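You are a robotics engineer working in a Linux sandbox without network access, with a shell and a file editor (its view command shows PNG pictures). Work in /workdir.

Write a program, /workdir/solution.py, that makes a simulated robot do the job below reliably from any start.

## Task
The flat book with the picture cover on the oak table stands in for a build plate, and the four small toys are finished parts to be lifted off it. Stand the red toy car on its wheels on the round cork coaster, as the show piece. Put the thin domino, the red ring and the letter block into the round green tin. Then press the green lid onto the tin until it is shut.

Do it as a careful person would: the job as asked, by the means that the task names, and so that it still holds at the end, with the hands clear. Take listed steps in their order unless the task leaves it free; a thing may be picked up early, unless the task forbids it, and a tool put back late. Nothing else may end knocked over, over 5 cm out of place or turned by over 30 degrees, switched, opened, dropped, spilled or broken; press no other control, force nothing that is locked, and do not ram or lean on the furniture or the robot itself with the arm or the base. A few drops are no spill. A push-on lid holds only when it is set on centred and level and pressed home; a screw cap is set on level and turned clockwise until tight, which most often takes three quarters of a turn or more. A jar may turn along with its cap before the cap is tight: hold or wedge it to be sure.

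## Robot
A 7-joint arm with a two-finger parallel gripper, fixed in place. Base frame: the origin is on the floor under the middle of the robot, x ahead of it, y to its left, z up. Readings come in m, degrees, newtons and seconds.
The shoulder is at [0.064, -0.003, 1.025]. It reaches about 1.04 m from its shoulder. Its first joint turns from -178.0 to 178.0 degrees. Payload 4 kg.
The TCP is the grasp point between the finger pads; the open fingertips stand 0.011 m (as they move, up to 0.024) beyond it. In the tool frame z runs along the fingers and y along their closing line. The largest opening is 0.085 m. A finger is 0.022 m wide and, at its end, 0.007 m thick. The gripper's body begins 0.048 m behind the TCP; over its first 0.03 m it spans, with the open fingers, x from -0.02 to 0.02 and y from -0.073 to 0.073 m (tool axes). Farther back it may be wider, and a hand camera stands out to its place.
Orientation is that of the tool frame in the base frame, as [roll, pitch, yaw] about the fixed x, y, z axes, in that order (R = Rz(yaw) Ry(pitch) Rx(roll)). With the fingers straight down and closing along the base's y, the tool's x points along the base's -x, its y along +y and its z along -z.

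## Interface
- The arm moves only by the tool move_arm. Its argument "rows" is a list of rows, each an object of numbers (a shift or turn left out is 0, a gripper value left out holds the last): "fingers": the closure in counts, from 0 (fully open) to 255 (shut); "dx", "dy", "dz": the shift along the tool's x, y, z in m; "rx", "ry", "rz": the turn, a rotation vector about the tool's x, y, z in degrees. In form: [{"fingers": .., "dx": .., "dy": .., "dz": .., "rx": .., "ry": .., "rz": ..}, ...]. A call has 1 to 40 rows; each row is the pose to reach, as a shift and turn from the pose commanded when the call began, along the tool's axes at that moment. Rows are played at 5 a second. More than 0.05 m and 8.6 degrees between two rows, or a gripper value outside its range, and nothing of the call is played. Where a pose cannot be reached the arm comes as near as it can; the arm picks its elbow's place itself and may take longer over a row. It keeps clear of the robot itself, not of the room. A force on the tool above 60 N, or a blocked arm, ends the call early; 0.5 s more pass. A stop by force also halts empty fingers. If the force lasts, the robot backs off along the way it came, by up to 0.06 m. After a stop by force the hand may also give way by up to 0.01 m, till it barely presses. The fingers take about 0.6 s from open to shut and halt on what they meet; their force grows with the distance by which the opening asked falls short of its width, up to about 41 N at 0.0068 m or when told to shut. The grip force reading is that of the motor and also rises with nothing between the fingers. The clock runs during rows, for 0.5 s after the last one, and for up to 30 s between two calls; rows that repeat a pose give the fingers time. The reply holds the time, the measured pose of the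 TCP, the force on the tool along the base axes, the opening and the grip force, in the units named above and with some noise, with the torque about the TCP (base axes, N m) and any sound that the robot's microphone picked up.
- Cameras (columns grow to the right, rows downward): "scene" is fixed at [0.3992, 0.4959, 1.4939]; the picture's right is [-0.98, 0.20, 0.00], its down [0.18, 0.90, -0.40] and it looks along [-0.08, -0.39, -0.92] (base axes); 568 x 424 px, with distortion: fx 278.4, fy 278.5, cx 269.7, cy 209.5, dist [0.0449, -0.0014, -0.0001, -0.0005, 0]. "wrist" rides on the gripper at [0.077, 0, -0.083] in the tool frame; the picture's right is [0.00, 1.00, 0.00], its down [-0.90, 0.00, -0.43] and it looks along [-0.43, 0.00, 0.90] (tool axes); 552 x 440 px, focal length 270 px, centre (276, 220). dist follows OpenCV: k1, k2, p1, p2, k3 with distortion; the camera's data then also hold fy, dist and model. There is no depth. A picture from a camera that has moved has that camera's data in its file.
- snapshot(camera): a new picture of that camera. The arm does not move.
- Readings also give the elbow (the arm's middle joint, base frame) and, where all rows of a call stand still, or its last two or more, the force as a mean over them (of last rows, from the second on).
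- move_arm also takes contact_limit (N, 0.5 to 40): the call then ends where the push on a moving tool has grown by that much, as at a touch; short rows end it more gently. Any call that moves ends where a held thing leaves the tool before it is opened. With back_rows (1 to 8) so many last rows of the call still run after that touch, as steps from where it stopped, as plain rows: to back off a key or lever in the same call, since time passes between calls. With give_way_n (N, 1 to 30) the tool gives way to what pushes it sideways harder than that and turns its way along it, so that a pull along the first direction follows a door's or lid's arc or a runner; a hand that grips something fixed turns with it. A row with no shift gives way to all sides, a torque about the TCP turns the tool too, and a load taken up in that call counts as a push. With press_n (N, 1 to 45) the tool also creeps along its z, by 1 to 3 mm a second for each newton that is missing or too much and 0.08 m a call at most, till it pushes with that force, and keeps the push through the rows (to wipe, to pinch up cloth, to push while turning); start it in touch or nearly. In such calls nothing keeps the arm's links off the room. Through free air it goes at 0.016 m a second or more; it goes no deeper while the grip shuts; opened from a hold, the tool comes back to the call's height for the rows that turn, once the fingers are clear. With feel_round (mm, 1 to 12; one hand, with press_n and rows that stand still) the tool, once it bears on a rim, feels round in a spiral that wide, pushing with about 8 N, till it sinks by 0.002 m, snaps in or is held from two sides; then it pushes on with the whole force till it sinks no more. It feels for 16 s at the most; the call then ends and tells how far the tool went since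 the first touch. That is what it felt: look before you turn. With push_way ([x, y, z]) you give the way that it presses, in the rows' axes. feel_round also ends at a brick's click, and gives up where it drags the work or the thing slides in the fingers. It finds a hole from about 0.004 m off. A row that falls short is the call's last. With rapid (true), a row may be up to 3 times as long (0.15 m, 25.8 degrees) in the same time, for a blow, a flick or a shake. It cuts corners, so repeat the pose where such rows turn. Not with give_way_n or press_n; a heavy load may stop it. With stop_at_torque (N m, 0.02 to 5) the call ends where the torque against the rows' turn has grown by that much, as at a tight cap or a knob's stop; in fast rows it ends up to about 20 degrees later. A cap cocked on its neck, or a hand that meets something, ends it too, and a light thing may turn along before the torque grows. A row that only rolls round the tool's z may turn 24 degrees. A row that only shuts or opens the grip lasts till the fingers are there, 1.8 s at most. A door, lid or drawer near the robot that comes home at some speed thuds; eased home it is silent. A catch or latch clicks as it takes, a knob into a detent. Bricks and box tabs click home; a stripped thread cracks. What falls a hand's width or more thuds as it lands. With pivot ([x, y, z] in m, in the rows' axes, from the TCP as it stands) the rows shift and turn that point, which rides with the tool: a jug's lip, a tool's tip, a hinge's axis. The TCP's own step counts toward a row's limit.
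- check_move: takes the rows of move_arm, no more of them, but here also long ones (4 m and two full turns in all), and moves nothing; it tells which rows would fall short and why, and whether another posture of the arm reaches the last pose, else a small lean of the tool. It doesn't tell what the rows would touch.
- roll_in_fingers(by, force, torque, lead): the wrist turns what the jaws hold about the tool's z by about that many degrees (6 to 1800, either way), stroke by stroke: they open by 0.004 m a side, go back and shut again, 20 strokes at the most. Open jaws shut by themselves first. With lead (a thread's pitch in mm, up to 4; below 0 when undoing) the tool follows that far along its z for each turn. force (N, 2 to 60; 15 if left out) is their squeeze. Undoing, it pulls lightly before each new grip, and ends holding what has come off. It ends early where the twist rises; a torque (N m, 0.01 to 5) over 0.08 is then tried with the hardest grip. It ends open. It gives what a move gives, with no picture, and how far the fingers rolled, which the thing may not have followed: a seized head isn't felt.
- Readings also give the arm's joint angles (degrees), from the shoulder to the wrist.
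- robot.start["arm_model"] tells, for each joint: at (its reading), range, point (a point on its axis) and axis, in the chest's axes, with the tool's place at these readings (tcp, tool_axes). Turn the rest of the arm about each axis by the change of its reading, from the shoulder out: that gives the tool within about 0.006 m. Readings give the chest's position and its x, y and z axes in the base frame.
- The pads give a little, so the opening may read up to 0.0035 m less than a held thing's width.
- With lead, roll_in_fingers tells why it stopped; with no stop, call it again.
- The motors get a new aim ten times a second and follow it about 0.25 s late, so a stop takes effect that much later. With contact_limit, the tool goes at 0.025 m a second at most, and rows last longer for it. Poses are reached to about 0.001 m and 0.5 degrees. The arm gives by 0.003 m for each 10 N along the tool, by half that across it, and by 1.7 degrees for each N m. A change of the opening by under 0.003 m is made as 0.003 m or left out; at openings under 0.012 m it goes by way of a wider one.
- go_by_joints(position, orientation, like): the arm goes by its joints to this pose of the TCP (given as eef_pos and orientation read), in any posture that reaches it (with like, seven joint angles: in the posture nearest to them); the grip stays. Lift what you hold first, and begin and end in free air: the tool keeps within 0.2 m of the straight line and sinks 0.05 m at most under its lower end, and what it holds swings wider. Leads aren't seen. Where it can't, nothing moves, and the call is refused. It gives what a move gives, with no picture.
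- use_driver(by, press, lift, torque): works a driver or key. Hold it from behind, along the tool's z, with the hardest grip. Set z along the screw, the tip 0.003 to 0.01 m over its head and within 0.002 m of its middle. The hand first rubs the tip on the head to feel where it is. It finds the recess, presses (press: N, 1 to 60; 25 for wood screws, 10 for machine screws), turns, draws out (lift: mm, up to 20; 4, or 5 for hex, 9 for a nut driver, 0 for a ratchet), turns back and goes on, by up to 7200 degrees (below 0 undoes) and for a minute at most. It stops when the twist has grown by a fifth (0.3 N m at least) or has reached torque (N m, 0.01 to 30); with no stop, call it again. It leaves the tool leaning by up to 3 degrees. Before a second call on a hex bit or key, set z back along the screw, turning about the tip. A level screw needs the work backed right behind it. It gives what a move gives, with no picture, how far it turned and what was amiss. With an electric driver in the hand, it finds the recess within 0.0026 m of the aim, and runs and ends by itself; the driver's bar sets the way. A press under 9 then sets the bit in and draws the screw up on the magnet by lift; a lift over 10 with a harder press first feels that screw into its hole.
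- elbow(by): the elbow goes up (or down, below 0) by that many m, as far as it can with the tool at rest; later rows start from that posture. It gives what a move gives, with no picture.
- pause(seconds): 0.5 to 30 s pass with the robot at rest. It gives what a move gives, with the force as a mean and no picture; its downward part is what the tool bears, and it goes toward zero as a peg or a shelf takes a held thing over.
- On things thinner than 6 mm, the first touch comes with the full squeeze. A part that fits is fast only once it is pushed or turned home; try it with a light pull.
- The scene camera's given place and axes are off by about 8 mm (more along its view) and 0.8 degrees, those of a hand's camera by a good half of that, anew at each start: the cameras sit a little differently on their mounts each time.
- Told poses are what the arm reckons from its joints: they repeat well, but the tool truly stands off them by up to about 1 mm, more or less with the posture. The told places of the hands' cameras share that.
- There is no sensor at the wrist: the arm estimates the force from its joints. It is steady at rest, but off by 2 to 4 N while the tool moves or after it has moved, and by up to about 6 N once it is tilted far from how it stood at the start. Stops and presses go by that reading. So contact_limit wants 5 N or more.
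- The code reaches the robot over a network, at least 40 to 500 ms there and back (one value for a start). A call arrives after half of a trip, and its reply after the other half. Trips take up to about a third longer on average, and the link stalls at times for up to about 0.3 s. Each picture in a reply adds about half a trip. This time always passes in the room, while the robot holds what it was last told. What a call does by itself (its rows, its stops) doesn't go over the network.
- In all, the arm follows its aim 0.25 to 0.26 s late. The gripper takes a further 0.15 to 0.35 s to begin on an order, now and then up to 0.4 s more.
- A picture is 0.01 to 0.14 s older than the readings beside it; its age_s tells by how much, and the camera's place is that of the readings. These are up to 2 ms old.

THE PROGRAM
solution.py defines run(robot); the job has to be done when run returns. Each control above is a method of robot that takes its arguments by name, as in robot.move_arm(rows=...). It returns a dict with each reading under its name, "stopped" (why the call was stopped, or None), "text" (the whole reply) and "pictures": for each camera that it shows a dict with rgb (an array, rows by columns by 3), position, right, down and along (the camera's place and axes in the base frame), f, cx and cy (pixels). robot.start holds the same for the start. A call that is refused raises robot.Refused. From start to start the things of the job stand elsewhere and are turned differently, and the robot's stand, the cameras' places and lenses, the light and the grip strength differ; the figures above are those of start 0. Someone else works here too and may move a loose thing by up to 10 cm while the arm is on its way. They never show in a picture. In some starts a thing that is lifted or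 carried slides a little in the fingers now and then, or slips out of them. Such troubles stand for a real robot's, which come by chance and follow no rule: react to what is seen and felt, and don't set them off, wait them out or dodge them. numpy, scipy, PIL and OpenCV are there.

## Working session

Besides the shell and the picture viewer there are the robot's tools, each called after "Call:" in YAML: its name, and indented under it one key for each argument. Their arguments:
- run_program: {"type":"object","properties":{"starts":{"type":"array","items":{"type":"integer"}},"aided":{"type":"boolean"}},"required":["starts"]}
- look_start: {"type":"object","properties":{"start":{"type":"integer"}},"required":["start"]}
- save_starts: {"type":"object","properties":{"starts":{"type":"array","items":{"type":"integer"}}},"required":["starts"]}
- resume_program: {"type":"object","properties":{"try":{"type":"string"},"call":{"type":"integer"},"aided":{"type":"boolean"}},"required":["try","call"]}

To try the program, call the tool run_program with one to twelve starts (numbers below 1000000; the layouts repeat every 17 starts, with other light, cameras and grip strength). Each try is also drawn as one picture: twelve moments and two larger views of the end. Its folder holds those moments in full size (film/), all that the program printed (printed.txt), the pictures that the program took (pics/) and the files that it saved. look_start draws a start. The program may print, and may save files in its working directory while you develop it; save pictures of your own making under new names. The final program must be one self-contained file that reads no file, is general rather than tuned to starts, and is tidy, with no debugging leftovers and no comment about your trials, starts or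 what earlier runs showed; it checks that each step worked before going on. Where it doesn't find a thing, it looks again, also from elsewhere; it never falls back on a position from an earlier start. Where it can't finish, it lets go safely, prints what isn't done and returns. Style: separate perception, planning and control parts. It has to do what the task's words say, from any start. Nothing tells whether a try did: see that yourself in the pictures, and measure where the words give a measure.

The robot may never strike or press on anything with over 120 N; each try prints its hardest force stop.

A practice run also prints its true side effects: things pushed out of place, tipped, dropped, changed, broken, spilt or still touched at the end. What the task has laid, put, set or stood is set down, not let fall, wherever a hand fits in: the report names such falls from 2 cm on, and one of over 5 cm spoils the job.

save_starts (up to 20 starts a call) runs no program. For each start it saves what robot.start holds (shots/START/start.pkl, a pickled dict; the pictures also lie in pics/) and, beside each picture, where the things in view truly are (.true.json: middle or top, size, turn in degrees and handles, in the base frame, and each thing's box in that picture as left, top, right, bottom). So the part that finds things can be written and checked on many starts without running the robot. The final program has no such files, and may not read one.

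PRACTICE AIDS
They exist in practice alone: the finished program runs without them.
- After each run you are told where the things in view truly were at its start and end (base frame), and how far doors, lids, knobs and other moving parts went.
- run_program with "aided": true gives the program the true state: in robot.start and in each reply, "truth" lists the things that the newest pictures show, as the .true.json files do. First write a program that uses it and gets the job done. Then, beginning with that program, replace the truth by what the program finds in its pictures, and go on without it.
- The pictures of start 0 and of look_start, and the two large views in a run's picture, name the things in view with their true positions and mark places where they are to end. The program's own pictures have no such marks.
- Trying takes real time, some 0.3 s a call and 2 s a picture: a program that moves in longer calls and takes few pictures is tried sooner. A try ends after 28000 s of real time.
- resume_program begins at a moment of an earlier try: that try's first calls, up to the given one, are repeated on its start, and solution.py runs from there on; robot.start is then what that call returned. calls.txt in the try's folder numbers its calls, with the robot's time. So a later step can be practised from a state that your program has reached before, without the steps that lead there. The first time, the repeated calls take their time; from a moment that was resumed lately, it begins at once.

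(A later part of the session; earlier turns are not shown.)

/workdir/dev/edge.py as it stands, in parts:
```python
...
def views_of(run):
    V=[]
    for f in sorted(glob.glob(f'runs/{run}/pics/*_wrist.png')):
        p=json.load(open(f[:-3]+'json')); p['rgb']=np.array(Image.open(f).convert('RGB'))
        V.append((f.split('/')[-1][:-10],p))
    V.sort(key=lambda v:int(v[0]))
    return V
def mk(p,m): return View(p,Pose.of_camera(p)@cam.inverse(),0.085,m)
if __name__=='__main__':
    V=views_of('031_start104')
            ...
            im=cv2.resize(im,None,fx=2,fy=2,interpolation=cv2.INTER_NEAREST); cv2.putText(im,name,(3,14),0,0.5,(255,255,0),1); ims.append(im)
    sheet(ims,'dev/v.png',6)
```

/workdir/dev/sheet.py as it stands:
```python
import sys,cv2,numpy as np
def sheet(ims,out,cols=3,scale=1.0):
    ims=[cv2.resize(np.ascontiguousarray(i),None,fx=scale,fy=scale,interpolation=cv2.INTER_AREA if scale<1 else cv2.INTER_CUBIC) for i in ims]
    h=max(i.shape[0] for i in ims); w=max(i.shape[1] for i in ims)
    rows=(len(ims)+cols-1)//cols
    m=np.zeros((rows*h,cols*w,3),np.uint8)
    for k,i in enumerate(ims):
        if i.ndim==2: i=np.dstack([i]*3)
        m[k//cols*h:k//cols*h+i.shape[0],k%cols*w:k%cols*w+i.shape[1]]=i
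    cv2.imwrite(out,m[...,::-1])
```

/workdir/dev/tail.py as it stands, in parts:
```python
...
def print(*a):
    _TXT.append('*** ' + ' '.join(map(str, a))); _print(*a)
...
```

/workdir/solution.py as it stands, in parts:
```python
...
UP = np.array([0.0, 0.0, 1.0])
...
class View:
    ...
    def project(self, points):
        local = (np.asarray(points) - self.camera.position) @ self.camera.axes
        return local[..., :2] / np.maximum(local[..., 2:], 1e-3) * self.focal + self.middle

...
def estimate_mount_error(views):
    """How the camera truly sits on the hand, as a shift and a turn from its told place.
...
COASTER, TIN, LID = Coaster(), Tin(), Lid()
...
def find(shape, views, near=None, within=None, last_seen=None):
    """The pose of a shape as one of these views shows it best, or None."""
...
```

```bash
cd /workdir && cat > dev/t34.py <<'E'
from load import *
from edge import views_of,mk
from multiprocessing import Pool
def work(d):
    V=views_of(d[5:]); m,_=estimate_mount_error([mk(p,np.zeros(6)) for _,p in V[1:7]])
    lid=find(LID,[mk(V[-2][1],m)]); out=np.zeros((200,200,3),np.uint8)
    for name,p in V[-5::-1]:
        v=mk(p,m)
        if v.camera.position[2]<0.97: continue
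        t=find(TIN,[v])
        if t is None: continue
        c=v.project([t.position+0.02*UP])[0].round().astype(int)
        if np.linalg.norm(c-v.middle)<110:
            out=np.pad(v.rgb,((120,120),(120,120),(0,0)))[c[1]:c[1]+240,c[0]:c[0]+240]; out=cv2.resize(out,(200,200),interpolation=cv2.INTER_AREA); break
    cv2.putText(out,d[-3:],(4,14),0,0.5,(255,0,0),1)
    return out,(d[-3:],lid and (lid.position.round(3).tolist(),round(lid.tilt,1)))
if __name__=='__main__':
    R=Pool(2).map(work,sorted(glob.glob('runs/042_*')))
    sheet([r[0] for r in R],'dev/v.png',6)
    for r in R: print(r[1])
E
OMP_NUM_THREADS=1 python dev/t34.py; cmp solution.py runs/042_start188/solution.py && echo same
```

```text
('177', ([0.438, -0.19, 0.831], 0.7))
('178', ([0.447, -0.142, 0.83], 0.5))
('179', ([0.425, -0.118, 0.83], 0.1))
('180', ([0.435, 0.025, 0.828], 0.2))
('181', ([0.495, -0.059, 0.83], 1.3))
('182', ([0.507, -0.071, 0.831], 0.7))
('183', ([0.454, 0.017, 0.831], 0.3))
('184', ([0.471, -0.076, 0.827], 0.8))
('185', ([0.426, -0.014, 0.829], 0.2))
('186', ([0.483, -0.152, 0.829], 1.0))
('187', ([0.418, -0.193, 0.831], 0.2))
('188', ([0.405, -0.221, 0.83], 0.4))
same
```

View /workdir/dev/v.png

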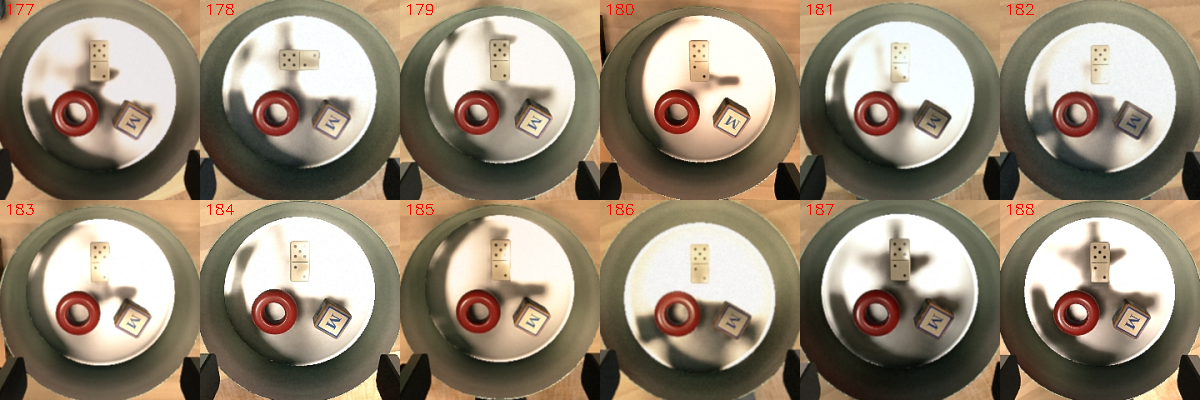

